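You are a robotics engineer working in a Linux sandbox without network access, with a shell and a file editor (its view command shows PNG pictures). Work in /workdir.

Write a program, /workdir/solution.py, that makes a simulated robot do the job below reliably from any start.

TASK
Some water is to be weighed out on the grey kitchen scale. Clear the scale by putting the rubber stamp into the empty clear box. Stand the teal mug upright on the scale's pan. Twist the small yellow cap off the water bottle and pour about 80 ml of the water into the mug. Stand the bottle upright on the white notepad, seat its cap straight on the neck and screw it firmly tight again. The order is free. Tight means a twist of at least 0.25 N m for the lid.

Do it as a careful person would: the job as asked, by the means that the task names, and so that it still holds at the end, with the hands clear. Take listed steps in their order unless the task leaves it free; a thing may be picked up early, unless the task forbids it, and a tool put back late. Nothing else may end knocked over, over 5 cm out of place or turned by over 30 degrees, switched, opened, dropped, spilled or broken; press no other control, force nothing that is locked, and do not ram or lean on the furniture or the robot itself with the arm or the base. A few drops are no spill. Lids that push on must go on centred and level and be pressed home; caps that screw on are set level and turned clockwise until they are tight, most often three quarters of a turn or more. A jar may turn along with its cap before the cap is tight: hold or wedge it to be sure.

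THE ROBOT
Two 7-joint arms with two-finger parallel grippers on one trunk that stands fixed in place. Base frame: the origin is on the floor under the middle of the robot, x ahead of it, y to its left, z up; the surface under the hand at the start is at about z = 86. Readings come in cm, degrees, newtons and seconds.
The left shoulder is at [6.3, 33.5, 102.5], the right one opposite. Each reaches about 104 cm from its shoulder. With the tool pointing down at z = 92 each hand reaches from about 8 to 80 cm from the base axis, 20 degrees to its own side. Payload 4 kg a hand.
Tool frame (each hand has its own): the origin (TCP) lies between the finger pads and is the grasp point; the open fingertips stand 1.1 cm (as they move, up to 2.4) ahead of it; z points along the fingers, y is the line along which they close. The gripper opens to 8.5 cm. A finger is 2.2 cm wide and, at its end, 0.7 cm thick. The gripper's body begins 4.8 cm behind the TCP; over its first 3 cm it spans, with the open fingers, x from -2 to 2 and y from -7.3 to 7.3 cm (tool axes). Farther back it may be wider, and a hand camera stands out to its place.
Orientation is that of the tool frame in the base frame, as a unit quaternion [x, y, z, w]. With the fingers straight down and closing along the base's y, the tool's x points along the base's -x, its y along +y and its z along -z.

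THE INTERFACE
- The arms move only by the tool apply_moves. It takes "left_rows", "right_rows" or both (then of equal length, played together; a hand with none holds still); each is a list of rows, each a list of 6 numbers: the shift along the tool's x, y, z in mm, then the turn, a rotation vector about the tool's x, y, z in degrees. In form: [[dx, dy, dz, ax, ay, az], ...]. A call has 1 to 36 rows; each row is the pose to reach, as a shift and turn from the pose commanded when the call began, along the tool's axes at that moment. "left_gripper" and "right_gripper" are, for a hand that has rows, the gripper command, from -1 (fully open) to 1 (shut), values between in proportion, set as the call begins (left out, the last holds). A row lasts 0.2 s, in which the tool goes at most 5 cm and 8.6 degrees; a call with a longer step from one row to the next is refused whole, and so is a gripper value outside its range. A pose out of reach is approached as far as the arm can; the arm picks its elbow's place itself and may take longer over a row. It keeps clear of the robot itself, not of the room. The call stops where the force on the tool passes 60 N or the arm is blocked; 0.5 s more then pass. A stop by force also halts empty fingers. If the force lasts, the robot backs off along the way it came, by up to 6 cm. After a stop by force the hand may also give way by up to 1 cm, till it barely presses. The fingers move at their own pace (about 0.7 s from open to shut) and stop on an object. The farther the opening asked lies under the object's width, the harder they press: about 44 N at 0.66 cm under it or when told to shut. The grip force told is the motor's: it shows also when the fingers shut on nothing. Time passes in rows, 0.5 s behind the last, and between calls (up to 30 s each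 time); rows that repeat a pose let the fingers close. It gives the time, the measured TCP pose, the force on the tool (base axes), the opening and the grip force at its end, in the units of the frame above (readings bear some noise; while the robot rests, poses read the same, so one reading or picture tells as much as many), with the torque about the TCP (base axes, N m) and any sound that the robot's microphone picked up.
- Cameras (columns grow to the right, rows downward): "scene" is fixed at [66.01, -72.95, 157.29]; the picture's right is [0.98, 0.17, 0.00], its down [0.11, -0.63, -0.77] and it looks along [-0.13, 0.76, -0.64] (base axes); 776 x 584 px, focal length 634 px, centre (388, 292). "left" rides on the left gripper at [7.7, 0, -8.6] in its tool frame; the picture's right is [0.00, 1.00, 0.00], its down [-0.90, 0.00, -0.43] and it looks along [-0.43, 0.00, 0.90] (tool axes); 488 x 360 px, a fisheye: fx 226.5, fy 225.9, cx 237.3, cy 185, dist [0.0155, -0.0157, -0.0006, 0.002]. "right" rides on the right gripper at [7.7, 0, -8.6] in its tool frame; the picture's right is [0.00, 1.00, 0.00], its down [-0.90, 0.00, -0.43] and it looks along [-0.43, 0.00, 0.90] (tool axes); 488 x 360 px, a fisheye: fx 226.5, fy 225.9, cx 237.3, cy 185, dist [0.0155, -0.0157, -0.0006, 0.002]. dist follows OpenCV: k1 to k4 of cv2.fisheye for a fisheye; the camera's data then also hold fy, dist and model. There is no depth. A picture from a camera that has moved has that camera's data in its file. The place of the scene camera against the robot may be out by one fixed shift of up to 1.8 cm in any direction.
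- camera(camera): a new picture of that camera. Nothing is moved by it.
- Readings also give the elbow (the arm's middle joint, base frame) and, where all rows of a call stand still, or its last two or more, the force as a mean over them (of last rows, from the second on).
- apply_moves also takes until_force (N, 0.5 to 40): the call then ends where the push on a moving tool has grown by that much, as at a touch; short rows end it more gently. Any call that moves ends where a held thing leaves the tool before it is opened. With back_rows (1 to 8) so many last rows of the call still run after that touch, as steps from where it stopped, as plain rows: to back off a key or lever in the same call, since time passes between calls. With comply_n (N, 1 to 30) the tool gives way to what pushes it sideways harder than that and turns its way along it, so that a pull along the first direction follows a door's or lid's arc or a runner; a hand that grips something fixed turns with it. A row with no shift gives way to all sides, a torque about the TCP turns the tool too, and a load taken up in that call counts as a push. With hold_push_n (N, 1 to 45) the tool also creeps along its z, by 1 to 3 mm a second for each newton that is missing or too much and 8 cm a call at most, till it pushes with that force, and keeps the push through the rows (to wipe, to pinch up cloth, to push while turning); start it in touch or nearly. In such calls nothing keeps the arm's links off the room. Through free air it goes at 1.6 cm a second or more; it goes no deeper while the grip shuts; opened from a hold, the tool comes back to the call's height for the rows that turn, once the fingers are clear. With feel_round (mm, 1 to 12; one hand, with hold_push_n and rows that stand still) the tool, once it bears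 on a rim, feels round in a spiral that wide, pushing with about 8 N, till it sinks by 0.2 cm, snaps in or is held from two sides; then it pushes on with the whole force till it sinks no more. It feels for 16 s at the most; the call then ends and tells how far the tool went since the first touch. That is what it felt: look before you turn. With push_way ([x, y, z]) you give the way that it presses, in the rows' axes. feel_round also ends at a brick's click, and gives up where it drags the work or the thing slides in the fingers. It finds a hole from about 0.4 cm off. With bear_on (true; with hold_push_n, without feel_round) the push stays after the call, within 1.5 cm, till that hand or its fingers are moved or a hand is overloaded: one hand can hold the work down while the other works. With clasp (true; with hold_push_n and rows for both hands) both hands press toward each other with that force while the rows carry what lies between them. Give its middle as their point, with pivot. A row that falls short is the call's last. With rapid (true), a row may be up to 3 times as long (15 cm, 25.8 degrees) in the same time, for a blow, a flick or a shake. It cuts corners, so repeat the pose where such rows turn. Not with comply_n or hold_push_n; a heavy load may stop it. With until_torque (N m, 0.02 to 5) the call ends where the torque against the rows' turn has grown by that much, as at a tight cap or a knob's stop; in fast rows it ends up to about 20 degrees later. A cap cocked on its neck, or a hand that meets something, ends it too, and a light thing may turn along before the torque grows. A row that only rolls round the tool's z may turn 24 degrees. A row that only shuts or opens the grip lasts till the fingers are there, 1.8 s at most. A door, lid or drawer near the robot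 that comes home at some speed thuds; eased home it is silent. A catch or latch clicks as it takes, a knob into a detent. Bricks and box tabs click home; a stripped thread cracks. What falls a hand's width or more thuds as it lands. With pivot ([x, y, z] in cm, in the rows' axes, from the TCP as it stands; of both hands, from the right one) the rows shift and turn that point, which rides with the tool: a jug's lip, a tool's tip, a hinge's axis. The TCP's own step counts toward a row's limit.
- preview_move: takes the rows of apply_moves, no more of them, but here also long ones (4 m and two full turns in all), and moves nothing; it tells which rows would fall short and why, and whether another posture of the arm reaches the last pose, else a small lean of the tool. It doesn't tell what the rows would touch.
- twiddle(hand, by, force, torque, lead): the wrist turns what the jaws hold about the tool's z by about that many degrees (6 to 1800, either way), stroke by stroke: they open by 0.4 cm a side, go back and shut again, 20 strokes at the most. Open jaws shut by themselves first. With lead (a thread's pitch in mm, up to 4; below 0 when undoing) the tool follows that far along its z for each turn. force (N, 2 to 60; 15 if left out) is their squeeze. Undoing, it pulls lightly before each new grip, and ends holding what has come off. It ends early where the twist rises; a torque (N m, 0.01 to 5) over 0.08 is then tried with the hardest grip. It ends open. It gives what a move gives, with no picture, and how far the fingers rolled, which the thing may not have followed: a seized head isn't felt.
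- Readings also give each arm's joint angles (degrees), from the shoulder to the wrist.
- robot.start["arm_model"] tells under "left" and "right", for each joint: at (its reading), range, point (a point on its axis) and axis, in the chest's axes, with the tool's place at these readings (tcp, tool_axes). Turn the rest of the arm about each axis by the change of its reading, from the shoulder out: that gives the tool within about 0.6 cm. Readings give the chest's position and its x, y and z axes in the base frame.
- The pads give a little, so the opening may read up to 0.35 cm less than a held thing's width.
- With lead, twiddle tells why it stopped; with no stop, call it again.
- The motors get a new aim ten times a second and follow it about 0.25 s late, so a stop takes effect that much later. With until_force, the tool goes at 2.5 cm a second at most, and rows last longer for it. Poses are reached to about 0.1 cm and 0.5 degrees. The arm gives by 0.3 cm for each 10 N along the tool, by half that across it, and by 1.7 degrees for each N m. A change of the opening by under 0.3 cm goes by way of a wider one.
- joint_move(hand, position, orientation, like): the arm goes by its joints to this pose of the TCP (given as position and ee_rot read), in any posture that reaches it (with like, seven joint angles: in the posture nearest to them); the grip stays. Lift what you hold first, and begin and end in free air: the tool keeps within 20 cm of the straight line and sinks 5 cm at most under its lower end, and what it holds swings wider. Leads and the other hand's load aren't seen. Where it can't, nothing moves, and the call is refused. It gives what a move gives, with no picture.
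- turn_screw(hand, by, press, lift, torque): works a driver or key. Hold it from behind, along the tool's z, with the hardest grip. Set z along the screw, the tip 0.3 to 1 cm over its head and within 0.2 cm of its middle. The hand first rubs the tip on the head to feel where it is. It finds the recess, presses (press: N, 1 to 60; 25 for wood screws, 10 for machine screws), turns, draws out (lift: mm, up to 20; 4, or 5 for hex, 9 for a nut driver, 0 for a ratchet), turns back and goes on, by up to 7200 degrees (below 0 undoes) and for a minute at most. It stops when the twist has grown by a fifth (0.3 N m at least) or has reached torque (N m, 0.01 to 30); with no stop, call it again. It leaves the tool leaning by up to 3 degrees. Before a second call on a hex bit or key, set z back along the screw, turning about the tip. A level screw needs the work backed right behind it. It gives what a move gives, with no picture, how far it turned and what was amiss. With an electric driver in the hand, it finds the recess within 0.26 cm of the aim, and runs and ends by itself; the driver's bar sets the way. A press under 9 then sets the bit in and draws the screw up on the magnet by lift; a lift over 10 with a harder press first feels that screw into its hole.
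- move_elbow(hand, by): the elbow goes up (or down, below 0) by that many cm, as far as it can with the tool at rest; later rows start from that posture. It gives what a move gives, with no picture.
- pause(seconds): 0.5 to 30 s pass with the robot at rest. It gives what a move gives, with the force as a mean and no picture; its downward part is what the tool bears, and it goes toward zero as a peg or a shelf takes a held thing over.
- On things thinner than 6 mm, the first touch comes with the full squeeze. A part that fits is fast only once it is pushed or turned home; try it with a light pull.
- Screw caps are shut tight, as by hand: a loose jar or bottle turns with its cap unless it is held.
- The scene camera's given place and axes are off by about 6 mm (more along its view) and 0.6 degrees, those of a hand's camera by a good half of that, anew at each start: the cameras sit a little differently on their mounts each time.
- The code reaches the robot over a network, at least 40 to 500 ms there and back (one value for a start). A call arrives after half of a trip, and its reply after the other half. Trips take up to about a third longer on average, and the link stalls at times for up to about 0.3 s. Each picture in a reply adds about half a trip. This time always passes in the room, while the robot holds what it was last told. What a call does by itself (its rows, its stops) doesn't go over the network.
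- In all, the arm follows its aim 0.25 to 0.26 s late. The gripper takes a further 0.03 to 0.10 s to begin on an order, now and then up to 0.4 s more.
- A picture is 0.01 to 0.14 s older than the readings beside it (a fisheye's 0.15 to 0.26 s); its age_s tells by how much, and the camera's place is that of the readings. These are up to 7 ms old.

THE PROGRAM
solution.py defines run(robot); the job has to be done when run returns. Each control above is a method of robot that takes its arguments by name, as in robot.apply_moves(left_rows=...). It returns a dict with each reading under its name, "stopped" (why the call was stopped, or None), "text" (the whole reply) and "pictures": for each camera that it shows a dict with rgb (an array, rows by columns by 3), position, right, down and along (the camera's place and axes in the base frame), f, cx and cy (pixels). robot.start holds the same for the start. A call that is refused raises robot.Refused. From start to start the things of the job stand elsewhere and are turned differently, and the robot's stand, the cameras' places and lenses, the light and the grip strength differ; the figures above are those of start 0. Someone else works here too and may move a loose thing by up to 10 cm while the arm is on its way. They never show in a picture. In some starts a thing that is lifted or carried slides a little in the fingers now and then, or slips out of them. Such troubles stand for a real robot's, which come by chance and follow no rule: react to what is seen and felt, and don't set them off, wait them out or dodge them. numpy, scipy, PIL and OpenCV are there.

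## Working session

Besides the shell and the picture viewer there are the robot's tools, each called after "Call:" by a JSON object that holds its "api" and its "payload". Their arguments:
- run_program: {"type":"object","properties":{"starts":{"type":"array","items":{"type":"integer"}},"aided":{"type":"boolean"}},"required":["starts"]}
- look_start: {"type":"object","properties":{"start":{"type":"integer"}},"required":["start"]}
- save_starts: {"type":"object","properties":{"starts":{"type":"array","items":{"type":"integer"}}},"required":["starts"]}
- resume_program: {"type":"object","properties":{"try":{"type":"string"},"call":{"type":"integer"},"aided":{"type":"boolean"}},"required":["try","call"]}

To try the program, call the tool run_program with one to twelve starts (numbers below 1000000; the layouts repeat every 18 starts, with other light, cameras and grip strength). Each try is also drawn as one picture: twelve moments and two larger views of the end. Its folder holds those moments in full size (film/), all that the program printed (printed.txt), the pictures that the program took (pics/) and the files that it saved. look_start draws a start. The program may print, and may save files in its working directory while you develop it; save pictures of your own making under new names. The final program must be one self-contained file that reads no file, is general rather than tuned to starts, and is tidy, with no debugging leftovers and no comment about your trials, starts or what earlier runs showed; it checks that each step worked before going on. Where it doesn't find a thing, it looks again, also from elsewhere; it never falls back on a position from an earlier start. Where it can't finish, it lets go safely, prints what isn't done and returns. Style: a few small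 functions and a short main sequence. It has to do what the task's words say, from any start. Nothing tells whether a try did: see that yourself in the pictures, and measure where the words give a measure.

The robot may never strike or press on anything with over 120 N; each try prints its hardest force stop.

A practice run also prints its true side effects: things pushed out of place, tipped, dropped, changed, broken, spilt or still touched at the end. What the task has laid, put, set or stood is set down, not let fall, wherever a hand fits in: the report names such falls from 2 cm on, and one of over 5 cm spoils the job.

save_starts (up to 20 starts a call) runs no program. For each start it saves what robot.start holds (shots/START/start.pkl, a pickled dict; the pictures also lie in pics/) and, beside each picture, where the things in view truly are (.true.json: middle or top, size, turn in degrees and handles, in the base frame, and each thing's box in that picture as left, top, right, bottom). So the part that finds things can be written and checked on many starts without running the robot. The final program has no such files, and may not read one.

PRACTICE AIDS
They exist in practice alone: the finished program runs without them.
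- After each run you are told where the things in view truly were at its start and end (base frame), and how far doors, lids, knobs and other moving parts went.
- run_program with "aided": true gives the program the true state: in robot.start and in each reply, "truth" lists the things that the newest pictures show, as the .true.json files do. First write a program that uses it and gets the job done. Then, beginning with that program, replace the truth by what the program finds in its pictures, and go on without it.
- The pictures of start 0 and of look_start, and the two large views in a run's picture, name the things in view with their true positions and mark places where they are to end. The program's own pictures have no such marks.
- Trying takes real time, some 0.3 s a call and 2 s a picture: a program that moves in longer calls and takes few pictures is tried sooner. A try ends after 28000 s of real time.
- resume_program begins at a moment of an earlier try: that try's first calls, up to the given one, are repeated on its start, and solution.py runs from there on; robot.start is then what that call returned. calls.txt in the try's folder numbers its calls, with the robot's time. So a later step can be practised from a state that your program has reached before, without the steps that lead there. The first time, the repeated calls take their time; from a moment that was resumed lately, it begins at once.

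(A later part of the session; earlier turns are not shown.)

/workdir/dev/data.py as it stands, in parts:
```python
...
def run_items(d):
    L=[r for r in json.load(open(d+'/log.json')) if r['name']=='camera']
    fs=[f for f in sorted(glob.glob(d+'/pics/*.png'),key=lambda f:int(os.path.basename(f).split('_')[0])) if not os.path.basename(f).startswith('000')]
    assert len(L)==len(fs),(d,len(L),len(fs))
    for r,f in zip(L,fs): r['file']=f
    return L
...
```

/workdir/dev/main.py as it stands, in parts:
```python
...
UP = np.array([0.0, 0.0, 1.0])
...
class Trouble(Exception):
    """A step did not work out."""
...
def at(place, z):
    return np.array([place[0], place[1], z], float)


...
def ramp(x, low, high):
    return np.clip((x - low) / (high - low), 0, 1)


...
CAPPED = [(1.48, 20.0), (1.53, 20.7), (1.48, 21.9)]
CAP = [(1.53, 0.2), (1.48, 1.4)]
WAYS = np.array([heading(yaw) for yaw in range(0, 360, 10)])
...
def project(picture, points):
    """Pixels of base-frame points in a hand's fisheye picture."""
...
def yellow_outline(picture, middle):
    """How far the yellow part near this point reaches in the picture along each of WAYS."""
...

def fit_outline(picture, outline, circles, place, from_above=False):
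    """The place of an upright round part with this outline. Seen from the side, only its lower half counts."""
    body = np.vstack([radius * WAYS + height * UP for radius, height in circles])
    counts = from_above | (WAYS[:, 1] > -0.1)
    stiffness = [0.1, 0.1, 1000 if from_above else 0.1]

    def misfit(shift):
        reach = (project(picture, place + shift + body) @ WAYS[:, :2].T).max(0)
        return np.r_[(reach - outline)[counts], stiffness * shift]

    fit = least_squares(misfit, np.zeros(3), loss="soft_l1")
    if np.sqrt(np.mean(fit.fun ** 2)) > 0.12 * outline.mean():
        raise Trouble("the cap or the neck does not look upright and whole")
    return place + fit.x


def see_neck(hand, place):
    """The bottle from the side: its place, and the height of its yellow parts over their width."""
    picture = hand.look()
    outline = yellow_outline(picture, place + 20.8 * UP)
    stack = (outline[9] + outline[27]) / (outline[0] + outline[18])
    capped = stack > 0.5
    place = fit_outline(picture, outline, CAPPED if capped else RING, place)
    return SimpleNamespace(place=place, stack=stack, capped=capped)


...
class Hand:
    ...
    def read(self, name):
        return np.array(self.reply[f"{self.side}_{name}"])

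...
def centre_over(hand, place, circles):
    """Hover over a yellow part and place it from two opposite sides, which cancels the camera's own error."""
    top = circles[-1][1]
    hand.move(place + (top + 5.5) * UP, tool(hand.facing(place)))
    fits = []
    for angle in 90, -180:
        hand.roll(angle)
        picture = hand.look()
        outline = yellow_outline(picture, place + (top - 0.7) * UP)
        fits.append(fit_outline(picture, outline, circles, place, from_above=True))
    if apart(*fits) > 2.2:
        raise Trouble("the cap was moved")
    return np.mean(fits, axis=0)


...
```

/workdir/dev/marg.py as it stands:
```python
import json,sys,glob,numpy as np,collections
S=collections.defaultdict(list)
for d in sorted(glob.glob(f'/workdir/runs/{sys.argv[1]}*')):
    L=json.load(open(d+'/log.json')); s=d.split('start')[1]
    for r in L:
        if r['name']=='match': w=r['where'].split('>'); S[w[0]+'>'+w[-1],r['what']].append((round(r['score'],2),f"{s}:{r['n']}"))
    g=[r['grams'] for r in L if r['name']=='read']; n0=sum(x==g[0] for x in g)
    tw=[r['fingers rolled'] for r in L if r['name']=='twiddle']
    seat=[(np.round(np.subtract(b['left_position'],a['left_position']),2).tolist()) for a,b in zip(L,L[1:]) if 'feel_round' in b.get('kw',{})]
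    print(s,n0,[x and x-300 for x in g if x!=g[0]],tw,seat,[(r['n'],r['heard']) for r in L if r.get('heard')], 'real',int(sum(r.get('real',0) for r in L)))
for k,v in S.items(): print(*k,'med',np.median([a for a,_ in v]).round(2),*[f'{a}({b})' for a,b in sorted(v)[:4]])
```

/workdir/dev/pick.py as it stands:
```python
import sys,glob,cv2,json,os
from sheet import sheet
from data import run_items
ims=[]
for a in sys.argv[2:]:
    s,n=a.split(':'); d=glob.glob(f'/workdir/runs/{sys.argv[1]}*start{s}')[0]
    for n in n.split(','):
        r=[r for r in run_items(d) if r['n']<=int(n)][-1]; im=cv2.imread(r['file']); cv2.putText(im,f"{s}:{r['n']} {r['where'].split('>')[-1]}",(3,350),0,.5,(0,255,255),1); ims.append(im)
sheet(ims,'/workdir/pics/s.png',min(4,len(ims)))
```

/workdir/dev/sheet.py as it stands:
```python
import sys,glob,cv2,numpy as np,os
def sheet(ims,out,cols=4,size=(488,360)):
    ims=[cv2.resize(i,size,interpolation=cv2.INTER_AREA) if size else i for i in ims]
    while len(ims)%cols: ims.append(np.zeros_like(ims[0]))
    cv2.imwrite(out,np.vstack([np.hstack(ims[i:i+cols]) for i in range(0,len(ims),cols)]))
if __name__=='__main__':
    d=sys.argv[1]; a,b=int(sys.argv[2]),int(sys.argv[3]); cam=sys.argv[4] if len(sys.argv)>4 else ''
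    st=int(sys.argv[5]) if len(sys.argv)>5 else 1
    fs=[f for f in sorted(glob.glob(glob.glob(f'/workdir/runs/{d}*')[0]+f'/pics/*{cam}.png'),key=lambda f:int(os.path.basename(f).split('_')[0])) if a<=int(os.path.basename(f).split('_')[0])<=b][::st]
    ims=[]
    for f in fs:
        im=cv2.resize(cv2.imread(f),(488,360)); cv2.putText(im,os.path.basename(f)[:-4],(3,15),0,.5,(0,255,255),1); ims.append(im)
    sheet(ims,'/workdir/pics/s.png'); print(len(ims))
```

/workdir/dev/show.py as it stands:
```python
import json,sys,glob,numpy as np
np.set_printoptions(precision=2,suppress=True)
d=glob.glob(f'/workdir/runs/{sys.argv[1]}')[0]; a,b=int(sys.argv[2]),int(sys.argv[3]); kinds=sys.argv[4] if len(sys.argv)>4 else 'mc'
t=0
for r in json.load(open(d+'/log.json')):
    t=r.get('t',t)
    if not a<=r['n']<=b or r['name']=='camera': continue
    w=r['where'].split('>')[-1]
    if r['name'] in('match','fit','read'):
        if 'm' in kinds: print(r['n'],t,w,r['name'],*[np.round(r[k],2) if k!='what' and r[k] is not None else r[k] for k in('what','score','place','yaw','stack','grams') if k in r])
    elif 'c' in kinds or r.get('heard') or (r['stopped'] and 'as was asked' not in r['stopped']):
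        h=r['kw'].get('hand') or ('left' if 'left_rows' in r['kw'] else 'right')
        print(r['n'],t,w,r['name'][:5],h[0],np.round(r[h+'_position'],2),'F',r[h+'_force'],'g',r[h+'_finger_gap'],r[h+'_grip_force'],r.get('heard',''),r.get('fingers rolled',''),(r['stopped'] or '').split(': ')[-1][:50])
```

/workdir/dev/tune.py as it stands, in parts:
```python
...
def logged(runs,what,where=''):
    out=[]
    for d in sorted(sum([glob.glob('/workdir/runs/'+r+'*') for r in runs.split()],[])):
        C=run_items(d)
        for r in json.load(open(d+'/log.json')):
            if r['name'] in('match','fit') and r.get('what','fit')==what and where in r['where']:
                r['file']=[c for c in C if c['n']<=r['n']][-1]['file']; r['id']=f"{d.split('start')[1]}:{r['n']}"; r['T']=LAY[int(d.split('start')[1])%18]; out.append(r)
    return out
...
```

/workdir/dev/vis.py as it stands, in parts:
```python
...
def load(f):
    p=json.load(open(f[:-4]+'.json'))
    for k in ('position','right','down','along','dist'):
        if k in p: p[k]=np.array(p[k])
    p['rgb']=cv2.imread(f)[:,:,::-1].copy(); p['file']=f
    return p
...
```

Call:
{"api": "run_program", "payload": {"starts": [112,113,118,119,121,123,124,126,132,133,135,140]}}

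```text
start 112: the program ran to its end; ended at 361 s after 230 calls; force stops 0; side effects: none; picture: runs/013_start112/film.png
truly, at the start (base frame, cm): rubber stamp middle [54.5, 3.7, 91.7], turned 135.0 degrees; plastic box middle [86.7, -6.5, 89.3], turned -137.0 degrees; mug middle [54.9, 16.4, 90.7], turned -161.0 degrees; kitchen scale pan top [60.8, 1.0, 87.8], turned -90.0 degrees; water bottle middle [77.1, -32.4, 96.6], turned -175.0 degrees; notepad middle [45.3, -36.6, 86.4], turned 144.0 degrees; kitchen scale tare button middle [50.4, -4.5, 87.9], slid to -0.0 (shut 0.0, open 0.2); kitchen scale middle [59.0, 1.0, 86.9], turned -90.0 degrees
truly, at the end (base frame, cm): rubber stamp middle [86.2, -6.4, 90.3], turned 141.0 degrees; plastic box middle [86.7, -6.5, 89.3], turned -137.0 degrees; mug middle [59.5, 2.1, 92.5], turned 137.0 degrees; kitchen scale pan top [60.8, 1.0, 87.8], turned -90.0 degrees; water bottle middle [45.7, -35.7, 97.4], turned -135.0 degrees; notepad middle [45.3, -36.6, 86.4], turned 144.0 degrees; lid middle [45.7, -35.7, 107.8], turned 46.0 degrees
truly, parts that move: kitchen scale tare button slides from 0 (shut) to 2 (open) mm: -0 at the start, -0 to -0 on the way, -0 at the end; print key slides from 0 (shut) to 2 (open) mm: -0 at the start, -0 to -0 on the way, -0 at the end; spray trigger turns from 0 (shut) to 17 (open) degrees: -0 at the start, -0 to -0 on the way, -0 at the end; label printer lid turns from 0 (shut) to 105 (open) degrees: -0 at the start, -0 to -0 on the way, -0 at the end; label printer switch turns from -10 (shut) to 10 (open) degrees: -10 at the start, -10 to -10 on the way, -10 at the end; top drawer cabinet drawer slides from 0 (shut) to 395 (open) mm: 0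 at the start, 0 to 0 on the way, 0 at the end
poured 81 g
cap: the twist at the wrist rose to the torque asked for; height to width 0.76, at first 0.78
Done.

start 113: the program ran to its end; ended at 375 s after 234 calls; force stops 0; side effects: none; picture: runs/013_start113/film.png
truly, at the start (base frame, cm): rubber stamp middle [62.1, 11.5, 91.7], turned 128.0 degrees; plastic box middle [87.3, -2.3, 89.3], turned -94.0 degrees; mug middle [45.8, 30.9, 90.7], turned 4.0 degrees; kitchen scale pan top [55.8, 6.0, 87.8], turned -90.0 degrees; water bottle middle [45.3, -29.6, 96.6], turned -127.0 degrees; notepad middle [52.9, -14.4, 86.4], turned -89.0 degrees; lid middle [45.3, -29.6, 107.0], turned -127.0 degrees; kitchen scale tare button middle [45.4, 0.5, 87.9], slid to -0.0 (shut 0.0, open 0.2); kitchen scale middle [54.0, 6.0, 86.9], turned -90.0 degrees
truly, at the end (base frame, cm): rubber stamp middle [86.6, -2.2, 90.3], turned 126.0 degrees; plastic box middle [87.3, -2.3, 89.3], turned -94.0 degrees; mug middle [57.5, 5.1, 92.5], turned -24.0 degrees; kitchen scale pan top [55.8, 6.0, 87.8], turned -90.0 degrees; water bottle middle [52.1, -14.5, 97.4], turned -136.0 degrees; notepad middle [52.9, -14.4, 86.4], turned -89.0 degrees; lid middle [52.1, -14.5, 107.8], turned 47.0 degrees
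truly, parts that move: kitchen scale tare button slides from 0 (shut) to 2 (open) mm: -0 at the start, -0 to -0 on the way, -0 at the end; top drawer cabinet drawer slides from 0 (shut) to 395 (open) mm: 0 at the start, 0 to 0 on the way, 0 at the end; print key slides from 0 (shut) to 2 (open) mm: -0 at the start, -0 to -0 on the way, -0 at the end; label printer switch turns from -10 (shut) to 10 (open) degrees: -10 at the start, -10 to -10 on the way, -10 at the end; label printer lid turns from 0 (shut) to 105 (open) degrees: -0 at the start, -0 to -0 on the way, -0 at the end; spray trigger turns from 0 (shut) to 17 (open) degrees: -0 at the start, -0 to -0 on the way, -0 at the end
poured 77 g
screw the cap on: the cap or the neck does not look upright and whole
cap: the twist at the wrist rose to the torque asked for; height to width 0.79, at first 0.81
Done.

start 118: the program ran to its end; ended at 427 s after 245 calls; force stops 0; side effects: none; picture: runs/013_start118/film.png
truly, at the start (base frame, cm): rubber stamp middle [59.3, 10.0, 91.7], turned -5.0 degrees; plastic box middle [91.3, -0.7, 89.3], turned -156.0 degrees; mug middle [67.1, 30.4, 90.7], turned -12.0 degrees; kitchen scale pan top [65.8, 6.0, 87.8], turned -90.0 degrees; water bottle middle [85.0, -23.5, 96.6], turned 95.0 degrees; notepad middle [45.9, -34.0, 86.4], turned -12.0 degrees; kitchen scale tare button middle [55.4, 0.5, 87.9], slid to -0.0 (shut 0.0, open 0.2); kitchen scale middle [64.0, 6.0, 86.9], turned -90.0 degrees
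truly, at the end (base frame, cm): rubber stamp middle [91.7, -1.1, 90.3], turned -4.0 degrees; plastic box middle [91.3, -0.7, 89.3], turned -156.0 degrees; mug middle [68.0, 5.1, 92.5], turned -22.0 degrees; kitchen scale pan top [65.8, 6.0, 87.8], turned -90.0 degrees; water bottle middle [45.5, -34.6, 97.4], turned 135.0 degrees; notepad middle [45.9, -34.0, 86.4], turned -12.0 degrees; lid middle [45.5, -34.6, 107.8], turned -35.0 degrees
truly, parts that move: kitchen scale tare button slides from 0 (shut) to 2 (open) mm: -0 at the start, -0 to -0 on the way, -0 at the end; print key slides from 0 (shut) to 2 (open) mm: -0 at the start, -0 to -0 on the way, -0 at the end; spray trigger turns from 0 (shut) to 17 (open) degrees: -0 at the start, -0 to -0 on the way, -0 at the end; label printer switch turns from -10 (shut) to 10 (open) degrees: -10 at the start, -10 to -10 on the way, -10 at the end; label printer lid turns from 0 (shut) to 105 (open) degrees: -0 at the start, -0 to -0 on the way, -0 at the end
pour the water: the load slipped in the right hand
poured 82 g
cap: the twist at the wrist rose to the torque asked for; height to width 0.78, at first 0.80
Done.

start 119: the program ran to its end; ended at 414 s after 247 calls; force stops 0; side effects: none; picture: runs/013_start119/film.png
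truly, at the start (base frame, cm): rubber stamp middle [61.9, 4.9, 91.7], turned 96.0 degrees; plastic box middle [80.4, -13.9, 89.3], turned -34.0 degrees; mug middle [30.3, 30.2, 90.7], turned -147.0 degrees; kitchen scale pan top [55.8, 6.0, 87.8], turned -90.0 degrees; water bottle middle [39.9, -34.3, 96.6], turned 9.0 degrees; notepad middle [37.4, -17.2, 86.4], turned 74.0 degrees; lid middle [39.9, -34.3, 107.0], turned 9.0 degrees; kitchen scale tare button middle [45.4, 0.5, 87.9], slid to -0.0 (shut 0.0, open 0.2); ink pad middle [59.0, 64.0, 86.6], turned -94.0 degrees
truly, at the end (base frame, cm): rubber stamp middle [80.8, -13.5, 90.3], turned 89.0 degrees; plastic box middle [80.4, -13.9, 89.3], turned -34.0 degrees; mug middle [55.1, 7.8, 92.5], turned 146.0 degrees; kitchen scale pan top [55.8, 6.0, 87.8], turned -90.0 degrees; water bottle middle [38.4, -15.8, 97.4], turned 5.0 degrees; notepad middle [37.4, -17.5, 86.4], turned 75.0 degrees; lid middle [38.4, -15.8, 107.8], turned 180.0 degrees
truly, parts that move: kitchen scale tare button slides from 0 (shut) to 2 (open) mm: -0 at the start, -0 to -0 on the way, -0 at the end; print key slides from 0 (shut) to 2 (open) mm: -0 at the start, -0 to -0 on the way, -0 at the end; label printer switch turns from -10 (shut) to 10 (open) degrees: -10 at the start, -10 to -10 on the way, -10 at the end; spray trigger turns from 0 (shut) to 17 (open) degrees: -0 at the start, -0 to -0 on the way, -0 at the end
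put the stamp into the box: the load slipped in the left hand
poured 76 g
cap: the twist at the wrist rose to the torque asked for; height to width 0.80, at first 0.81
stand the bottle on the notepad: the load slipped in the right hand
Done.

start 121: the program ran to its end; ended at 485 s after 265 calls; force stops 0; side effects: none; picture: runs/013_start121/film.png
truly, at the start (base frame, cm): rubber stamp middle [61.9, -1.2, 91.7], turned -105.0 degrees; plastic box middle [73.6, -26.6, 89.3], turned -60.0 degrees; mug middle [43.1, 40.5, 90.7], turned -127.0 degrees; kitchen scale pan top [55.8, 1.0, 87.8], turned -90.0 degrees; water bottle middle [44.7, -34.5, 96.6], turned -154.0 degrees; notepad middle [46.9, -18.8, 86.4], turned 105.0 degrees; lid middle [44.7, -34.5, 107.0], turned -154.0 degrees; kitchen scale tare button middle [45.4, -4.5, 87.9], slid to -0.0 (shut 0.0, open 0.2); kitchen scale middle [54.0, 1.0, 86.9], turned -90.0 degrees
truly, at the end (base frame, cm): rubber stamp middle [73.3, -25.5, 90.3], turned -116.0 degrees; plastic box middle [73.6, -26.6, 89.3], turned -60.0 degrees; mug middle [54.9, 3.1, 92.5], turned 137.0 degrees; kitchen scale pan top [55.8, 1.0, 87.8], turned -90.0 degrees; water bottle middle [34.6, 1.8, 96.6], turned -144.0 degrees; notepad middle [46.9, -18.8, 86.4], turned 105.0 degrees; lid middle [35.2, 22.0, 86.6], turned -26.0 degrees; kitchen scale tare button middle [45.4, -4.5, 87.9], slid to -0.0 (shut 0.0, open 0.2); kitchen scale middle [54.0, 1.0, 86.9], turned -90.0 degrees
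truly, parts that move: kitchen scale tare button slides from 0 (shut) to 2 (open) mm: -0 at the start, -0 to -0 on the way, -0 at the end; print key slides from 0 (shut) to 2 (open) mm: -0 at the start, -0 to -0 on the way, -0 at the end; spray trigger turns from 0 (shut) to 17 (open) degrees: -0 at the start, -0 to -0 on the way, -0 at the end; stapler arm turns from 0 (shut) to 9 (open) degrees: -0 at the start, -0 to -0 on the way, -0 at the end; label printer switch turns from -10 (shut) to 10 (open) degrees: -10 at the start, -10 to -10 on the way, -10 at the end
put the stamp into the box: the load slipped in the left hand
poured 81 g
screw the cap on: the cap or the neck does not look upright and whole
screw the cap on: the cap or the neck does not look upright and whole
screw the cap on: the cap or the neck does not look upright and whole
screw the cap on: the cap or the neck does not look upright and whole
Not done: screw the cap on; stand the bottle on the notepad

start 123: the program ran to its end; ended at 360 s after 227 calls; force stops 0; side effects: none; picture: runs/013_start123/film.png
truly, at the start (base frame, cm): rubber stamp middle [58.1, -0.1, 91.7], turned 149.0 degrees; plastic box middle [89.3, -6.7, 89.3], turned 156.0 degrees; mug middle [73.1, 21.8, 90.7], turned 85.0 degrees; kitchen scale pan top [60.8, 1.0, 87.8], turned -90.0 degrees; water bottle middle [76.0, -34.7, 96.6], turned 176.0 degrees; notepad middle [59.2, -27.8, 86.4], turned -176.0 degrees; kitchen scale tare button middle [50.4, -4.5, 87.9], slid to -0.0 (shut 0.0, open 0.2); kitchen scale middle [59.0, 1.0, 86.9], turned -90.0 degrees
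truly, at the end (base frame, cm): rubber stamp middle [89.4, -6.3, 90.3], turned 158.0 degrees; plastic box middle [89.3, -6.7, 89.3], turned 156.0 degrees; mug middle [61.6, 2.7, 92.5], turned 61.0 degrees; kitchen scale pan top [60.8, 1.0, 87.8], turned -90.0 degrees; water bottle middle [59.4, -26.3, 97.4], turned -141.0 degrees; notepad middle [59.2, -27.8, 86.4], turned -176.0 degrees; lid middle [59.4, -26.3, 107.8], turned 35.0 degrees; kitchen scale tare button middle [50.4, -4.5, 87.9], slid to -0.0 (shut 0.0, open 0.2)
truly, parts that move: kitchen scale tare button slides from 0 (shut) to 2 (open) mm: -0 at the start, -0 to -0 on the way, -0 at the end; spray trigger turns from 0 (shut) to 17 (open) degrees: -0 at the start, -0 to -0 on the way, -0 at the end; label printer lid turns from 0 (shut) to 105 (open) degrees: -0 at the start, -0 to -0 on the way, -0 at the end; print key slides from 0 (shut) to 2 (open) mm: -0 at the start, -0 to -0 on the way, -0 at the end; label printer switch turns from -10 (shut) to 10 (open) degrees: -10 at the start, -10 to -10 on the way, -10 at the end; top drawer cabinet drawer slides from 0 (shut) to 395 (open) mm: 0 at the start, 0 to 0 on the way, 0 at the end
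poured 81 g
cap: the twist at the wrist rose to the torque asked for; height to width 0.81, at first 0.84
Done.

start 124: the program ran to its end; ended at 366 s after 245 calls; force stops 0; side effects: none; picture: runs/013_start124/film.png
truly, at the start (base frame, cm): rubber stamp middle [59.6, 6.7, 91.7], turned 62.0 degrees; plastic box middle [88.5, -5.3, 89.3], turned -138.0 degrees; mug middle [38.4, 45.4, 90.7], turned -3.0 degrees; kitchen scale pan top [55.8, 6.0, 87.8], turned -90.0 degrees; water bottle middle [72.0, -18.3, 96.6], turned 77.0 degrees; notepad middle [47.3, -19.8, 86.4], turned 44.0 degrees; kitchen scale tare button middle [45.4, 0.5, 87.9], slid to -0.0 (shut 0.0, open 0.2); kitchen scale middle [54.0, 6.0, 86.9], turned -90.0 degrees; lid middle [72.0, -18.3, 107.0], turned 77.0 degrees
truly, at the end (base frame, cm): rubber stamp middle [88.1, -4.9, 90.3], turned 64.0 degrees; plastic box middle [88.5, -5.3, 89.3], turned -138.0 degrees; mug middle [57.3, 5.2, 92.5], turned -39.0 degrees; kitchen scale pan top [55.8, 6.0, 87.8], turned -90.0 degrees; water bottle middle [47.9, -20.2, 97.4], turned 106.0 degrees; notepad middle [47.3, -19.8, 86.4], turned 44.0 degrees; lid middle [47.9, -20.2, 107.8], turned -76.0 degrees
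truly, parts that move: kitchen scale tare button slides from 0 (shut) to 2 (open) mm: -0 at the start, -0 to -0 on the way, -0 at the end; print key slides from 0 (shut) to 2 (open) mm: -0 at the start, -0 to -0 on the way, -0 at the end; label printer switch turns from -10 (shut) to 10 (open) degrees: -10 at the start, -10 to -10 on the way, -10 at the end; spray trigger turns from 0 (shut) to 17 (open) degrees: -0 at the start, -0 to -0 on the way, -0 at the end; top drawer cabinet drawer slides from 0 (shut) to 395 (open) mm: 0 at the start, 0 to 0 on the way, 0 at the end
stand the mug on the scale: the mug is not where it should be
poured 79 g
cap: the twist at the wrist rose to the torque asked for; height to width 0.79, at first 0.79
Done.

start 126: the program ran to its end; ended at 342 s after 223 calls; force stops 0; side effects: none; picture: runs/013_start126/film.png
truly, at the start (base frame, cm): rubber stamp middle [65.9, 12.1, 91.7], turned -2.0 degrees; plastic box middle [88.3, -7.0, 89.3], turned -8.0 degrees; mug middle [62.3, 42.5, 90.7], turned 31.0 degrees; kitchen scale pan top [60.8, 11.0, 87.8], turned -90.0 degrees; water bottle middle [80.9, -31.7, 96.6], turned -53.0 degrees; notepad middle [46.2, -20.8, 86.4], turned -42.0 degrees; kitchen scale tare button middle [50.4, 5.5, 87.9], slid to -0.0 (shut 0.0, open 0.2)
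truly, at the end (base frame, cm): rubber stamp middle [88.6, -7.2, 90.3], turned -8.0 degrees; plastic box middle [88.3, -7.0, 89.3], turned -8.0 degrees; mug middle [63.0, 11.0, 92.5], turned -6.0 degrees; kitchen scale pan top [60.8, 11.0, 87.8], turned -90.0 degrees; water bottle middle [45.9, -20.8, 97.4], turned -15.0 degrees; notepad middle [46.2, -20.8, 86.4], turned -42.0 degrees; lid middle [45.9, -20.8, 107.8], turned 171.0 degrees
truly, parts that move: kitchen scale tare button slides from 0 (shut) to 2 (open) mm: -0 at the start, -0 to -0 on the way, -0 at the end; print key slides from 0 (shut) to 2 (open) mm: -0 at the start, -0 to -0 on the way, -0 at the end; label printer switch turns from -10 (shut) to 10 (open) degrees: -10 at the start, -10 to -10 on the way, -10 at the end; spray trigger turns from 0 (shut) to 17 (open) degrees: -0 at the start, -0 to -0 on the way, -0 at the end; label printer lid turns from 0 (shut) to 105 (open) degrees: -0 at the start, -0 to -0 on the way, -0 at the end
poured 77 g
cap: the twist at the wrist rose to the torque asked for; height to width 0.79, at first 0.82
Done.

start 132: the program ran to its end; ended at 414 s after 242 calls; force stops 0; side effects: none; picture: runs/013_start132/film.png
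truly, at the start (base frame, cm): rubber stamp middle [66.4, 9.1, 91.7], turned -4.0 degrees; plastic box middle [86.5, -15.8, 89.3], turned -138.0 degrees; mug middle [78.4, 26.7, 90.7], turned -55.0 degrees; kitchen scale pan top [65.8, 6.0, 87.8], turned -90.0 degrees; water bottle middle [49.6, -35.5, 96.6], turned -131.0 degrees; notepad middle [47.2, -12.7, 86.4], turned -90.0 degrees; lid middle [49.6, -35.5, 107.0], turned -131.0 degrees; kitchen scale tare button middle [55.4, 0.5, 87.9], slid to -0.0 (shut 0.0, open 0.2)
truly, at the end (base frame, cm): rubber stamp middle [86.2, -15.1, 90.3], turned -14.0 degrees; plastic box middle [86.5, -15.8, 89.3], turned -138.0 degrees; mug middle [66.4, 4.9, 92.5], turned -75.0 degrees; kitchen scale pan top [65.8, 6.0, 87.8], turned -90.0 degrees; water bottle middle [47.2, -12.1, 97.4], turned -136.0 degrees; notepad middle [47.2, -12.7, 86.4], turned -90.0 degrees; lid middle [47.2, -12.1, 107.8], turned 49.0 degrees
truly, parts that move: kitchen scale tare button slides from 0 (shut) to 2 (open) mm: -0 at the start, -0 to -0 on the way, -0 at the end; print key slides from 0 (shut) to 2 (open) mm: -0 at the start, -0 to -0 on the way, -0 at the end; spray trigger turns from 0 (shut) to 17 (open) degrees: -0 at the start, -0 to -0 on the way, -0 at the end; label printer switch turns from -10 (shut) to 10 (open) degrees: -10 at the start, -10 to -10 on the way, -10 at the end; label printer lid turns from 0 (shut) to 105 (open) degrees: -0 at the start, -0 to -0 on the way, -0 at the end
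poured 79 g
screw the cap on: the cap or the neck does not look upright and whole
cap: the twist at the wrist rose to the torque asked for; height to width 0.73, at first 0.76
Done.

start 133: the program ran to its end; ended at 341 s after 244 calls; force stops 0; side effects: none; picture: runs/013_start133/film.png
truly, at the start (base frame, cm): rubber stamp middle [66.3, -1.8, 91.7], turned -17.0 degrees; plastic box middle [78.6, -7.6, 89.3], turned -1.0 degrees; mug middle [68.8, 17.3, 90.7], turned -88.0 degrees; kitchen scale pan top [60.8, 1.0, 87.8], turned -90.0 degrees; water bottle middle [53.0, -40.5, 96.6], turned 119.0 degrees; notepad middle [46.2, -21.5, 86.4], turned -56.0 degrees; lid middle [53.0, -40.5, 107.0], turned 119.0 degrees; ink pad middle [64.0, 59.0, 86.6], turned -94.0 degrees; kitchen scale tare button middle [50.4, -4.5, 87.9], slid to -0.0 (shut 0.0, open 0.2); stapler arm middle [65.2, 78.0, 90.1], turned to -0.0 degrees (shut 0.0, open 9.0); stapler middle [65.0, 78.0, 87.6], turned -15.0 degrees
truly, at the end (base frame, cm): rubber stamp middle [78.8, -7.1, 90.3], turned -15.0 degrees; plastic box middle [78.6, -7.6, 89.3], turned -1.0 degrees; mug middle [61.5, -0.8, 92.5], turned -87.0 degrees; kitchen scale pan top [60.8, 1.0, 87.8], turned -90.0 degrees; water bottle middle [38.3, 0.8, 96.6], turned 145.0 degrees; notepad middle [46.2, -21.5, 86.4], turned -56.0 degrees; lid middle [39.5, 21.8, 86.6], turned -98.0 degrees; kitchen scale tare button middle [50.4, -4.5, 87.9], slid to -0.0 (shut 0.0, open 0.2); kitchen scale middle [59.0, 1.0, 86.9], turned -90.0 degrees
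truly, parts that move: kitchen scale tare button slides from 0 (shut) to 2 (open) mm: -0 at the start, -0 to -0 on the way, -0 at the end; stapler arm turns from 0 (shut) to 9 (open) degrees: -0 at the start, -0 to -0 on the way, -0 at the end; top drawer cabinet drawer slides from 0 (shut) to 395 (open) mm: 0 at the start, 0 to 0 on the way, 0 at the end; print key slides from 0 (shut) to 2 (open) mm: -0 at the start, -0 to -0 on the way, -0 at the end; spray trigger turns from 0 (shut) to 17 (open) degrees: -0 at the start, -0 to -0 on the way, -0 at the end; label printer switch turns from -10 (shut) to 10 (open) degrees: -10 at the start, -10 to -10 on the way, -10 at the end; label printer lid turns from 0 (shut) to 105 (open) degrees: -0 at the start, -0 to -0 on the way, -0 at the end
poured 80 g
screw the cap on: the cap or the neck does not look upright and whole
screw the cap on: the cap or the neck does not look upright and whole
screw the cap on: the cap or the neck does not look upright and whole
screw the cap on: the cap or the neck does not look upright and whole
Not done: screw the cap on; stand the bottle on the notepad

start 135: the program ran to its end; ended at 357 s after 220 calls; force stops 0; side effects: none; picture: runs/013_start135/film.png
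truly, at the start (base frame, cm): rubber stamp middle [55.9, 3.8, 91.7], turned -29.0 degrees; plastic box middle [87.1, -7.6, 89.3], turned -173.0 degrees; mug middle [54.9, 33.2, 90.7], turned -108.0 degrees; kitchen scale pan top [60.8, 6.0, 87.8], turned -90.0 degrees; water bottle middle [72.0, -15.8, 96.6], turned 83.0 degrees; notepad middle [42.3, -17.5, 86.4], turned 36.0 degrees; kitchen scale tare button middle [50.4, 0.5, 87.9], slid to -0.0 (shut 0.0, open 0.2); lid middle [72.0, -15.8, 107.0], turned 83.0 degrees; kitchen scale middle [59.0, 6.0, 86.9], turned -90.0 degrees
truly, at the end (base frame, cm): rubber stamp middle [87.1, -7.4, 90.3], turned -24.0 degrees; plastic box middle [87.1, -7.6, 89.3], turned -173.0 degrees; mug middle [60.5, 4.7, 92.5], turned -89.0 degrees; kitchen scale pan top [60.8, 6.0, 87.8], turned -90.0 degrees; water bottle middle [42.3, -17.4, 97.4], turned 105.0 degrees; notepad middle [42.3, -17.5, 86.4], turned 36.0 degrees; lid middle [42.3, -17.4, 107.8], turned -76.0 degrees
truly, parts that move: kitchen scale tare button slides from 0 (shut) to 2 (open) mm: -0 at the start, -0 to -0 on the way, -0 at the end; spray trigger turns from 0 (shut) to 17 (open) degrees: -0 at the start, -0 to -0 on the way, -0 at the end; print key slides from 0 (shut) to 2 (open) mm: -0 at the start, -0 to -0 on the way, -0 at the end; label printer switch turns from -10 (shut) to 10 (open) degrees: -10 at the start, -10 to -10 on the way, -10 at the end; top drawer cabinet drawer slides from 0 (shut) to 395 (open) mm: 0 at the start, 0 to 0 on the way, 0 at the end
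poured 81 g
cap: the twist at the wrist rose to the torque asked for; height to width 0.72, at first 0.74
Done.

start 140: the program ran to its end; ended at 360 s after 227 calls; force stops 0; side effects: none; picture: runs/013_start140/film.png
truly, at the start (base frame, cm): rubber stamp middle [49.2, -1.6, 91.7], turned -60.0 degrees; plastic box middle [71.3, -21.6, 89.3], turned 18.0 degrees; mug middle [71.7, 33.6, 90.7], turned -35.0 degrees; kitchen scale pan top [55.8, 1.0, 87.8], turned -90.0 degrees; water bottle middle [44.6, -37.3, 96.6], turned 178.0 degrees; notepad middle [38.5, -20.8, 86.4], turned -74.0 degrees; lid middle [44.6, -37.3, 107.0], turned 178.0 degrees; kitchen scale tare button middle [45.4, -4.5, 87.9], slid to -0.0 (shut 0.0, open 0.2); kitchen scale middle [54.0, 1.0, 86.9], turned -90.0 degrees
truly, at the end (base frame, cm): rubber stamp middle [71.5, -22.1, 90.3], turned -61.0 degrees; plastic box middle [71.3, -21.6, 89.3], turned 18.0 degrees; mug middle [56.0, -0.5, 92.5], turned -74.0 degrees; kitchen scale pan top [55.8, 1.0, 87.8], turned -90.0 degrees; water bottle middle [38.0, -20.8, 97.4], turned 164.0 degrees; notepad middle [38.5, -20.8, 86.4], turned -74.0 degrees; lid middle [38.0, -20.8, 107.8], turned -1.0 degrees; kitchen scale tare button middle [45.4, -4.5, 87.9], slid to -0.0 (shut 0.0, open 0.2)
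truly, parts that move: kitchen scale tare button slides from 0 (shut) to 2 (open) mm: -0 at the start, -0 to -0 on the way, -0 at the end; spray trigger turns from 0 (shut) to 17 (open) degrees: -0 at the start, -0 to -0 on the way, -0 at the end; label printer switch turns from -10 (shut) to 10 (open) degrees: -10 at the start, -10 to -10 on the way, -10 at the end; print key slides from 0 (shut) to 2 (open) mm: -0 at the start, -0 to -0 on the way, -0 at the end; label printer lid turns from 0 (shut) to 105 (open) degrees: -0 at the start, -0 to -0 on the way, -0 at the end
poured 80 g
cap: the twist at the wrist rose to the torque asked for; height to width 0.82, at first 0.83
Done.
```

```bash
cd /workdir/dev; cat > y6.py <<'E'
from tune import *
from sheet import sheet
import sys
ims=[]
for d in sorted(glob.glob(f'/workdir/runs/{sys.argv[1]}*')):
    L=json.load(open(d+'/log.json')); ok={r['n'] for r in L if r['name']=='fit'}; k=0
    for r in run_items(d):
        if r['where'].endswith(('see_neck','centre_over')) and r['n'] not in ok and k<1:
            k+=1; p=load(r['file']); print(d[-3:],r['n'],r['where']); im=p['rgb'][:,:,::-1].copy()
            if 'see_neck' in r['where']:
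                mid=at([q for q in L if q['n']<r['n'] and 'right_position' in q][-1]['right_position'],106.8); o=yellow_outline(p,mid)
                px=np.dstack(np.indices(im.shape[:2])[::-1]); m=((px@WAYS[:,:2].T)<=o).all(2); im[cv2.morphologyEx(np.uint8(m),cv2.MORPH_GRADIENT,np.ones((2,2)))>0]=(0,0,255)
            ims.append(im)
sheet(ims,'../pics/s.png',4,None)
E
python3 y6.py 013
```

```text
113 177 recap>pick_cap_up>centre_over
121 204 recap>pick_cap_up>centre_over
132 185 recap>pick_cap_up>centre_over
133 183 recap>pick_cap_up>centre_over
```

View /workdir/pics/s.png

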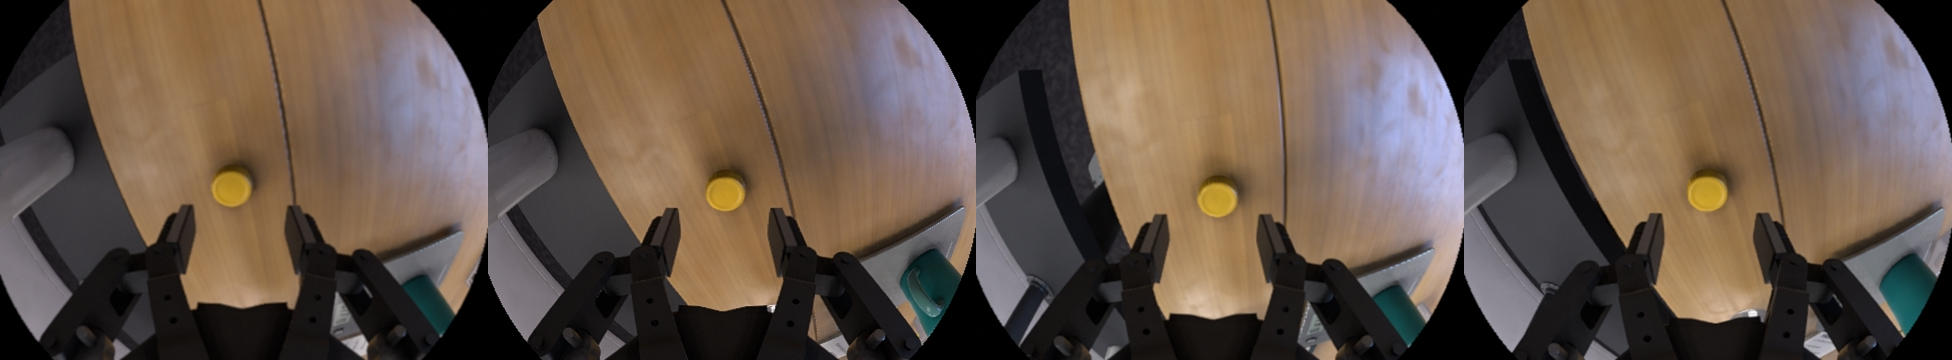

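```bash
cd /workdir/dev; cat > y7.py <<'E'
from tune import *
from sheet import sheet
ims=[]
for s,n in (113,177),(121,204),(132,185),(133,183):
    d=f'/workdir/runs/013_start{s}'; L=json.load(open(d+'/log.json')); p=load([r for r in run_items(d) if r['n']==n][0]['file'])
    pl=np.array([r for r in L if r['n']<n and r.get('what')=='cap'][-1]['place']); mid=pl+.7*UP
    o=yellow_outline(p,mid); c=M.project(p,mid); print((o-WAYS[:,:2]@c).round(0)[::2])
    r,g,b=cv2.split(cv2.GaussianBlur(np.float32(p['rgb']),(0,0),.7)); gold=np.minimum(r,g)-b-.6*abs(r-g); x,y=c.astype(int)
    w=gold[y-50:y+50,x-50:x+50]; print(np.percentile(w,[10,60,80,99.5]))
    ims.append(cv2.resize(cv2.applyColorMap(np.uint8(ramp(w,0,120)*255),cv2.COLORMAP_VIRIDIS),(200,200)))
sheet(ims,'../pics/s.png',4,None)
E
python3 y7.py
```

```text
[17. 17. 16. 15. 15. 16. 18. 20. 22. 23. 24. 25. 24. 22. 21. 20. 18. 17.]
[ 9.21 15.53 18.05 81.17]
[19. 20. 19. 19. 19. 19. 20. 20. 21. 21. 21. 20. 19. 17. 16. 17. 16. 18.]
[10.08 15.62 17.93 85.8 ]
[24. 27. 27. 27. 26. 25. 23. 21. 18. 16. 14. 13. 12. 10. 11. 14. 17. 20.]
[12.86 19.76 22.02 89.6 ]
[28. 28. 25. 22. 19. 17. 15. 13. 13. 12. 14. 16. 17. 17. 20. 22. 24. 27.]
[12.39 19.28 21.62 92.24]
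```

View /workdir/pics/s.png

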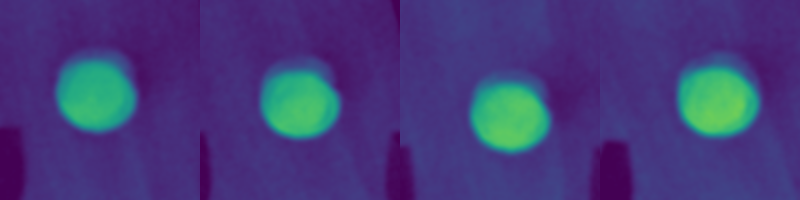

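```bash
cd /workdir; python3 - <<'E'
s=open('dev/main.py').read()
a=s.index('def fit_outline('); b=s.index('def see_neck(')
s=s[:a]+'''def fit_outline(picture, outline, circles, place, height_known=False):
    """The place of an upright round part, from the lower half of its outline; the upper may be shaded or hidden."""
    body = np.vstack([radius * WAYS + height * UP for radius, height in circles])
    stiffness = [0.1, 0.1, 1000 if height_known else 0.1]

    def misfit(shift):
        reach = (project(picture, place + shift + body) @ WAYS[:, :2].T).max(0)
        return np.r_[(reach - outline)[WAYS[:, 1] > -0.1], stiffness * shift]

    fit = least_squares(misfit, np.zeros(3), loss="soft_l1")
    if np.sqrt(np.mean(fit.fun ** 2)) > 0.12 * outline.mean():
        raise Trouble("the cap or the neck does not look upright and whole")
    return place + fit.x


'''+s[b:]
s=s.replace('from_above=True','height_known=True')
open('dev/main.py','w').write(s)
E
cd dev; python3 - <<'E'
from tune import *
res=[]; ls=M.least_squares
def spy(*a,**k):
    f=ls(*a,**k); res.append(np.sqrt(np.mean(f.fun**2))); return f
M.least_squares=spy
for key,c in ('pick_cap_up',CAP),('uncap',CAPPED):
    R=[r for r in logged('009 010 013','fit','centre_over') if key in r['where']]; D=[];E=[];E0=[];Q=[]
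    for a,b in zip(R,R[1:]):
        if a['id'][:3]==b['id'][:3] and b['n']==a['n']+2:
            F=[]
            for r in a,b:
                p=load(r['file']); n=np.array(r['near']); o=yellow_outline(p,n+(c[-1][1]-.7)*UP); F.append(fit_outline(p,o,c,n,height_known=True)); Q.append(res[-1]/o.mean())
            old=np.mean([a['place'],b['place']],0); D.append(np.mean(F,0)-old)
            L=json.load(open(os.path.dirname(a['file'])+'/../log.json'))
            if key=='uncap': continue
            lay=[r for r in L if r.get('where','').endswith('lay_cap_down') and 'until_force' in r.get('kw',{})][0]['left_position']
            E.append(np.mean(F,0)-lay); E0.append(old-lay)
    print(key,len(D),'new-old',np.mean(D,0),np.std(D,0),'resid max',max(Q).round(3))
    if E: print('  vs lay new',np.mean(E,0)[:2],np.std(E,0)[:2],'old',np.mean(E0,0)[:2],np.std(E0,0)[:2])
Q=[]
for r in logged('013','fit','see_neck'):
    p=load(r['file']); n=np.array(r['near']); see_neck(SimpleNamespace(look=lambda:p),n); Q.append((round(res[-1]/yellow_outline(p,n+20.8*UP).mean(),3),r['id'],round(r['stack'],2)))
print(sorted(Q)[-4:], sorted(Q,key=lambda q:abs(q[2]-.5))[:4])
E
python3 marg.py 013 | cut -c1-150
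```

```text
pick_cap_up 19 new-old [0.05 0.07 0.  ] [0.01 0.02 0.  ] resid max 0.027
  vs lay new [-0.07 -0.03] [0.1  0.06] old [-0.12 -0.09] [0.1  0.05]
uncap 25 new-old [-0.02 -0.01  0.  ] [0.01 0.01 0.  ] resid max 0.047
[(np.float64(0.032), '124:82', 0.69), (np.float64(0.036), '133:60', 0.65), (np.float64(0.039), '112:62', 0.63), (np.float64(0.095), '132:192', 0.38)] [(np.float64(0.029), '119:235', 0.41), (np.float64(0.028), '126:63', 0.61), (np.float64(0.095), '132:192', 0.38), (np.float64(0.039), '112:62', 0.63)]
112 12 [13, 23, 36, 45, 54, 62, 68, 73, 72, 72, 74, 77, 78, 80, 81] [-290.0, 259.0] [[-0.29, -0.02, -0.64]] [] real 1421
113 11 [1, 13, 26, 38, 46, 53, 62, 69, 74, 79, 77] [-300.0, 265.0] [[-0.1, 0.28, -0.64]] [] real 1333
118 11 [1, 14, 26, 38, 50, 58, 64, 69, 71, 68, 69, 71, 73, 78, 82] [-290.0, 264.0] [[-0.26, 0.06, -0.67]] [] real 1532
119 12 [11, 24, 36, 45, 52, 60, 66, 69, 71, 75, 79, 76] [-300.0, 274.0] [[0.04, 0.34, -0.64]] [] real 1460
121 12 [10, 21, 34, 44, 56, 65, 67, 69, 71, 71, 73, 73, 78, 81] [-300.0] [] [] real 1575
123 12 [8, 20, 32, 45, 52, 59, 66, 71, 75, 72, 73, 74, 76, 80, 81] [-290.0, 264.0] [] [] real 1394
124 12 [5, 17, 29, 43, 53, 60, 66, 70, 71, 68, 70, 76, 79, 79] [-300.0, 273.0] [[-0.23, 0.18, -0.62]] [] real 1395
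126 11 [1, 13, 25, 37, 48, 54, 61, 68, 71, 74, 77, 79, 77] [-300.0, 273.0] [] [] real 1270
132 11 [5, 18, 30, 40, 46, 56, 64, 69, 67, 73, 75, 76, 77, 79, 79] [-290.0, 265.0] [[-0.25, 0.17, -0.61]] [] real 1500
133 12 [2, 17, 30, 40, 51, 58, 65, 70, 72, 73, 69, 73, 78, 80] [-290.0] [] [] real 1318
135 11 [1, 11, 24, 38, 49, 56, 62, 65, 69, 69, 75, 80, 81] [-300.0, 274.0] [] [] real 1341
140 11 [1, 12, 23, 35, 45, 54, 62, 68, 69, 66, 70, 76, 78, 79, 80] [-300.0, 274.0] [[-0.3, 0.16, -0.61]] [] real 1404
stamp_into_box>survey scale med 0.58 0.38(121:3) 0.41(113:3) 0.42(121:20) 0.46(119:20)
stamp_into_box>survey box med 0.22 0.14(121:20) 0.14(121:3) 0.15(124:3) 0.17(118:3)
stamp_into_box>survey stamp med 0.58 0.47(132:3) 0.53(135:3) 0.54(121:20) 0.54(121:3)
stamp_into_box>confirm stamp med 0.68 0.53(113:6) 0.56(113:8) 0.58(113:10) 0.59(119:23)
stamp_into_box>track box med 0.15 0.12(132:19) 0.13(113:18) 0.13(119:35) 0.14(140:19)
mug_onto_scale>survey scale med 0.57 0.46(121:43) 0.48(113:26) 0.51(124:27) 0.52(119:43)
mug_onto_scale>mug_onto_scale mug med 0.0 0.0(113:27) 0.0(118:28) 0.0(119:44) 0.0(121:44)
mug_onto_scale>survey mug med 0.42 0.01(124:46) 0.25(113:29) 0.26(124:30) 0.36(124:48)
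mug_onto_scale>confirm mug med 0.56 0.19(140:38) 0.21(121:52) 0.21(121:54) 0.21(132:38)
mug_onto_scale>pinch_mug handle med 0.62 0.5(133:32) 0.52(121:50) 0.59(113:35) 0.59(132:34)
mug_onto_scale>track scale med 0.5 0.41(126:46) 0.43(118:45) 0.48(135:46) 0.49(113:46)
mug_onto_scale>confirm scale med 0.58 0.42(121:69) 0.45(132:51) 0.53(113:52) 0.53(133:49)
fetch_bottle>bare_spot bare table med 1.0 1.0(112:54) 1.0(112:54) 1.0(113:55) 1.0(113:55)
fetch_bottle>survey bottle med 0.76 0.1(140:59) 0.16(121:76) 0.3(132:58) 0.31(124:78)
fetch_bottle>survey notepad med 0.6 0.44(112:58) 0.48(118:58) 0.51(121:76) 0.56(123:58)
fetch_bottle>confirm bottle med 0.9 0.64(126:61) 0.67(118:60) 0.8(123:60) 0.85(112:60)
pour>survey scale med 0.57 0.42(121:123) 0.49(140:107) 0.5(113:104) 0.52(119:122)
pour>mug_onto_scale mug med 0.49 0.34(123:106) 0.35(118:106) 0.36(118:125) 0.37(119:123)
pour>confirm scale med 0.62 0.43(121:126) 0.47(132:107) 0.52(113:107) 0.57(133:105)
pour>confirm mug med 0.6 0.44(123:109) 0.47(118:128) 0.48(118:109) 0.53(119:126)
recap>pick_cap_up cap med 0.95 0.91(132:179) 0.93(113:171) 0.93(121:234) 0.93(132:197)
bottle_onto_notepad>track notepad med 0.2 0.13(119:240) 0.15(113:227) 0.18(118:238) 0.18(124:238)
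bottle_onto_notepad>survey bottle med 0.79 0.1(112:228) 0.24(118:245) 0.32(135:220) 0.35(119:247)
bottle_onto_notepad>survey notepad med 0.36 0.29(118:245) 0.3(112:228) 0.32(119:247) 0.33(135:220)
```

```bash
cd /workdir/dev; python3 pick.py 013 121:3 132:192 119:235 140:38,59 112:228 119:240 124:46; python3 show.py 013_start119 10 20 c;  python3 show.py 013_start119 226 238 mc; python3 show.py 013_start121 12 18 c; python3 show.py 013_start124 36 48 m
```

```text
11 23.9 stamp_into_box apply l [62.87  5.19 94.07] F [-0.1, -0.6, 0.0] g 7.53 0.1   
12 25.4 shut_on apply l [62.84  5.19 94.11] F [0.0, -0.3, 0.2] g 3.0 42.7   
13 27.1 carry apply l [ 62.79   5.24 100.71] F [0.9, -0.4, -0.2] g 3.0 42.0   
14 28.2 carry apply l [ 62.93   5.06 101.97] F [-0.3, -0.6, -0.4] g 3.05 0.5   
15 29.3 free apply l [ 62.94   5.05 101.98] F [-0.3, 0.1, -0.2] g 5.7 0.0   
16 30.8 free apply l [ 57.92   7.76 107.41] F [0.1, -0.3, 0.5] g 5.7 0.0   
17 32.1 free apply l [ 57.6    8.   117.01] F [0.8, 0.1, -0.7] g 5.7 0.1   
18 37.5 stamp_into_box joint r [ 50.   -35.97 127.97] F [0.5, -0.3, 0.2] g 8.54 0.0   
19 41.0 survey joint l [ 52.02  22.04 128.02] F [-0.8, -0.3, -0.2] g 5.7 0.0   
226 379.9 shut_on apply r [35.02  6.36 96.73] F [0.5, -0.4, 2.8] g 5.79 40.4   
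227 381.8 carry apply r [34.89  6.51 99.21] F [0.1, -0.6, -3.6] g 5.83 42.1   
228 383.4 carry apply r [35.78 -1.41 99.41] F [-0.6, -0.4, -2.9] g 5.83 41.4   
229 385.1 carry apply r [ 36.91 -11.24  99.36] F [-1.6, 1.6, 2.6] g 5.83 41.8   
230 386.4 free apply l [ 54.97  11.95 128.01] F [0.2, 0.5, -0.2] g 8.09 0.0   
231 387.4 bottle_onto_notepad joint l [ 54.97  11.95 128.01] F [0.6, 0.6, -0.2] g 8.09 0.2   
232 388.6 hold_bottle apply r [ 36.93 -11.21  99.37] F [-0.8, 0.0, 0.0] g 5.83 41.0   the force on the tool changed by as much as was as
233 389.8 hold_bottle apply r [ 37.04 -11.28  99.36] F [0.0, 0.3, 0.2] g 8.5 0.2   
234 390.7 hold_bottle apply r [ 37.01 -11.38  99.35] F [0.3, -0.3, 0.1] g 8.5 0.0   
235 390.7 see_neck fit [ 37.21 -14.7   86.17] 0.41
236 392.1 hold_bottle apply r [ 37.18 -14.72  96.52] F [0.0, -0.1, -0.2] g 8.5 0.0   
237 393.9 shut_on apply r [ 37.18 -14.68  96.57] F [1.3, -0.2, -0.3] g 5.6 40.6   
238 395.2 carry apply r [ 37.22 -14.71  99.09] F [0.1, 0.4, -3.7] g 5.6 39.8   
12 30.8 shut_on apply l [62.04 -1.26 93.93] F [0.3, -0.7, -0.1] g 3.01 37.6   
13 32.8 carry apply l [ 62.05  -1.24 100.38] F [0.5, -0.4, 0.5] g 3.01 37.6   
14 34.0 carry apply l [ 62.13  -1.26 101.87] F [0.5, -0.2, 0.3] g 3.12 0.2   
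15 35.6 free apply l [ 62.12  -1.26 101.88] F [-0.4, -0.5, -0.3] g 5.77 0.0   
16 37.4 free apply l [ 57.25   1.73 107.54] F [-1.1, 0.8, -0.5] g 5.77 0.0   
17 39.0 free apply l [ 57.25   1.81 117.01] F [0.7, 0.2, -0.1] g 5.77 0.1   
18 40.2 stamp_into_box joint r [ 50.   -35.99 127.99] F [-0.6, 0.1, 0.2] g 8.53 0.1   
36 55.7 pinch_mug match handle 0.6 [36.35 45.75 86.  ] 354
38 57.3 confirm match mug 0.76 [37.7  41.55 86.  ] 0
43 63.2 survey match scale 0.56 [53.95  5.95 86.  ] 0
44 63.2 mug_onto_scale match mug 0.0 [47.8 -2.  87.8] 0
46 64.5 survey match mug 0.01 [85.7  41.55 86.  ] 0
48 66.5 survey match mug 0.36 [38.  40.2 86. ] 0
```

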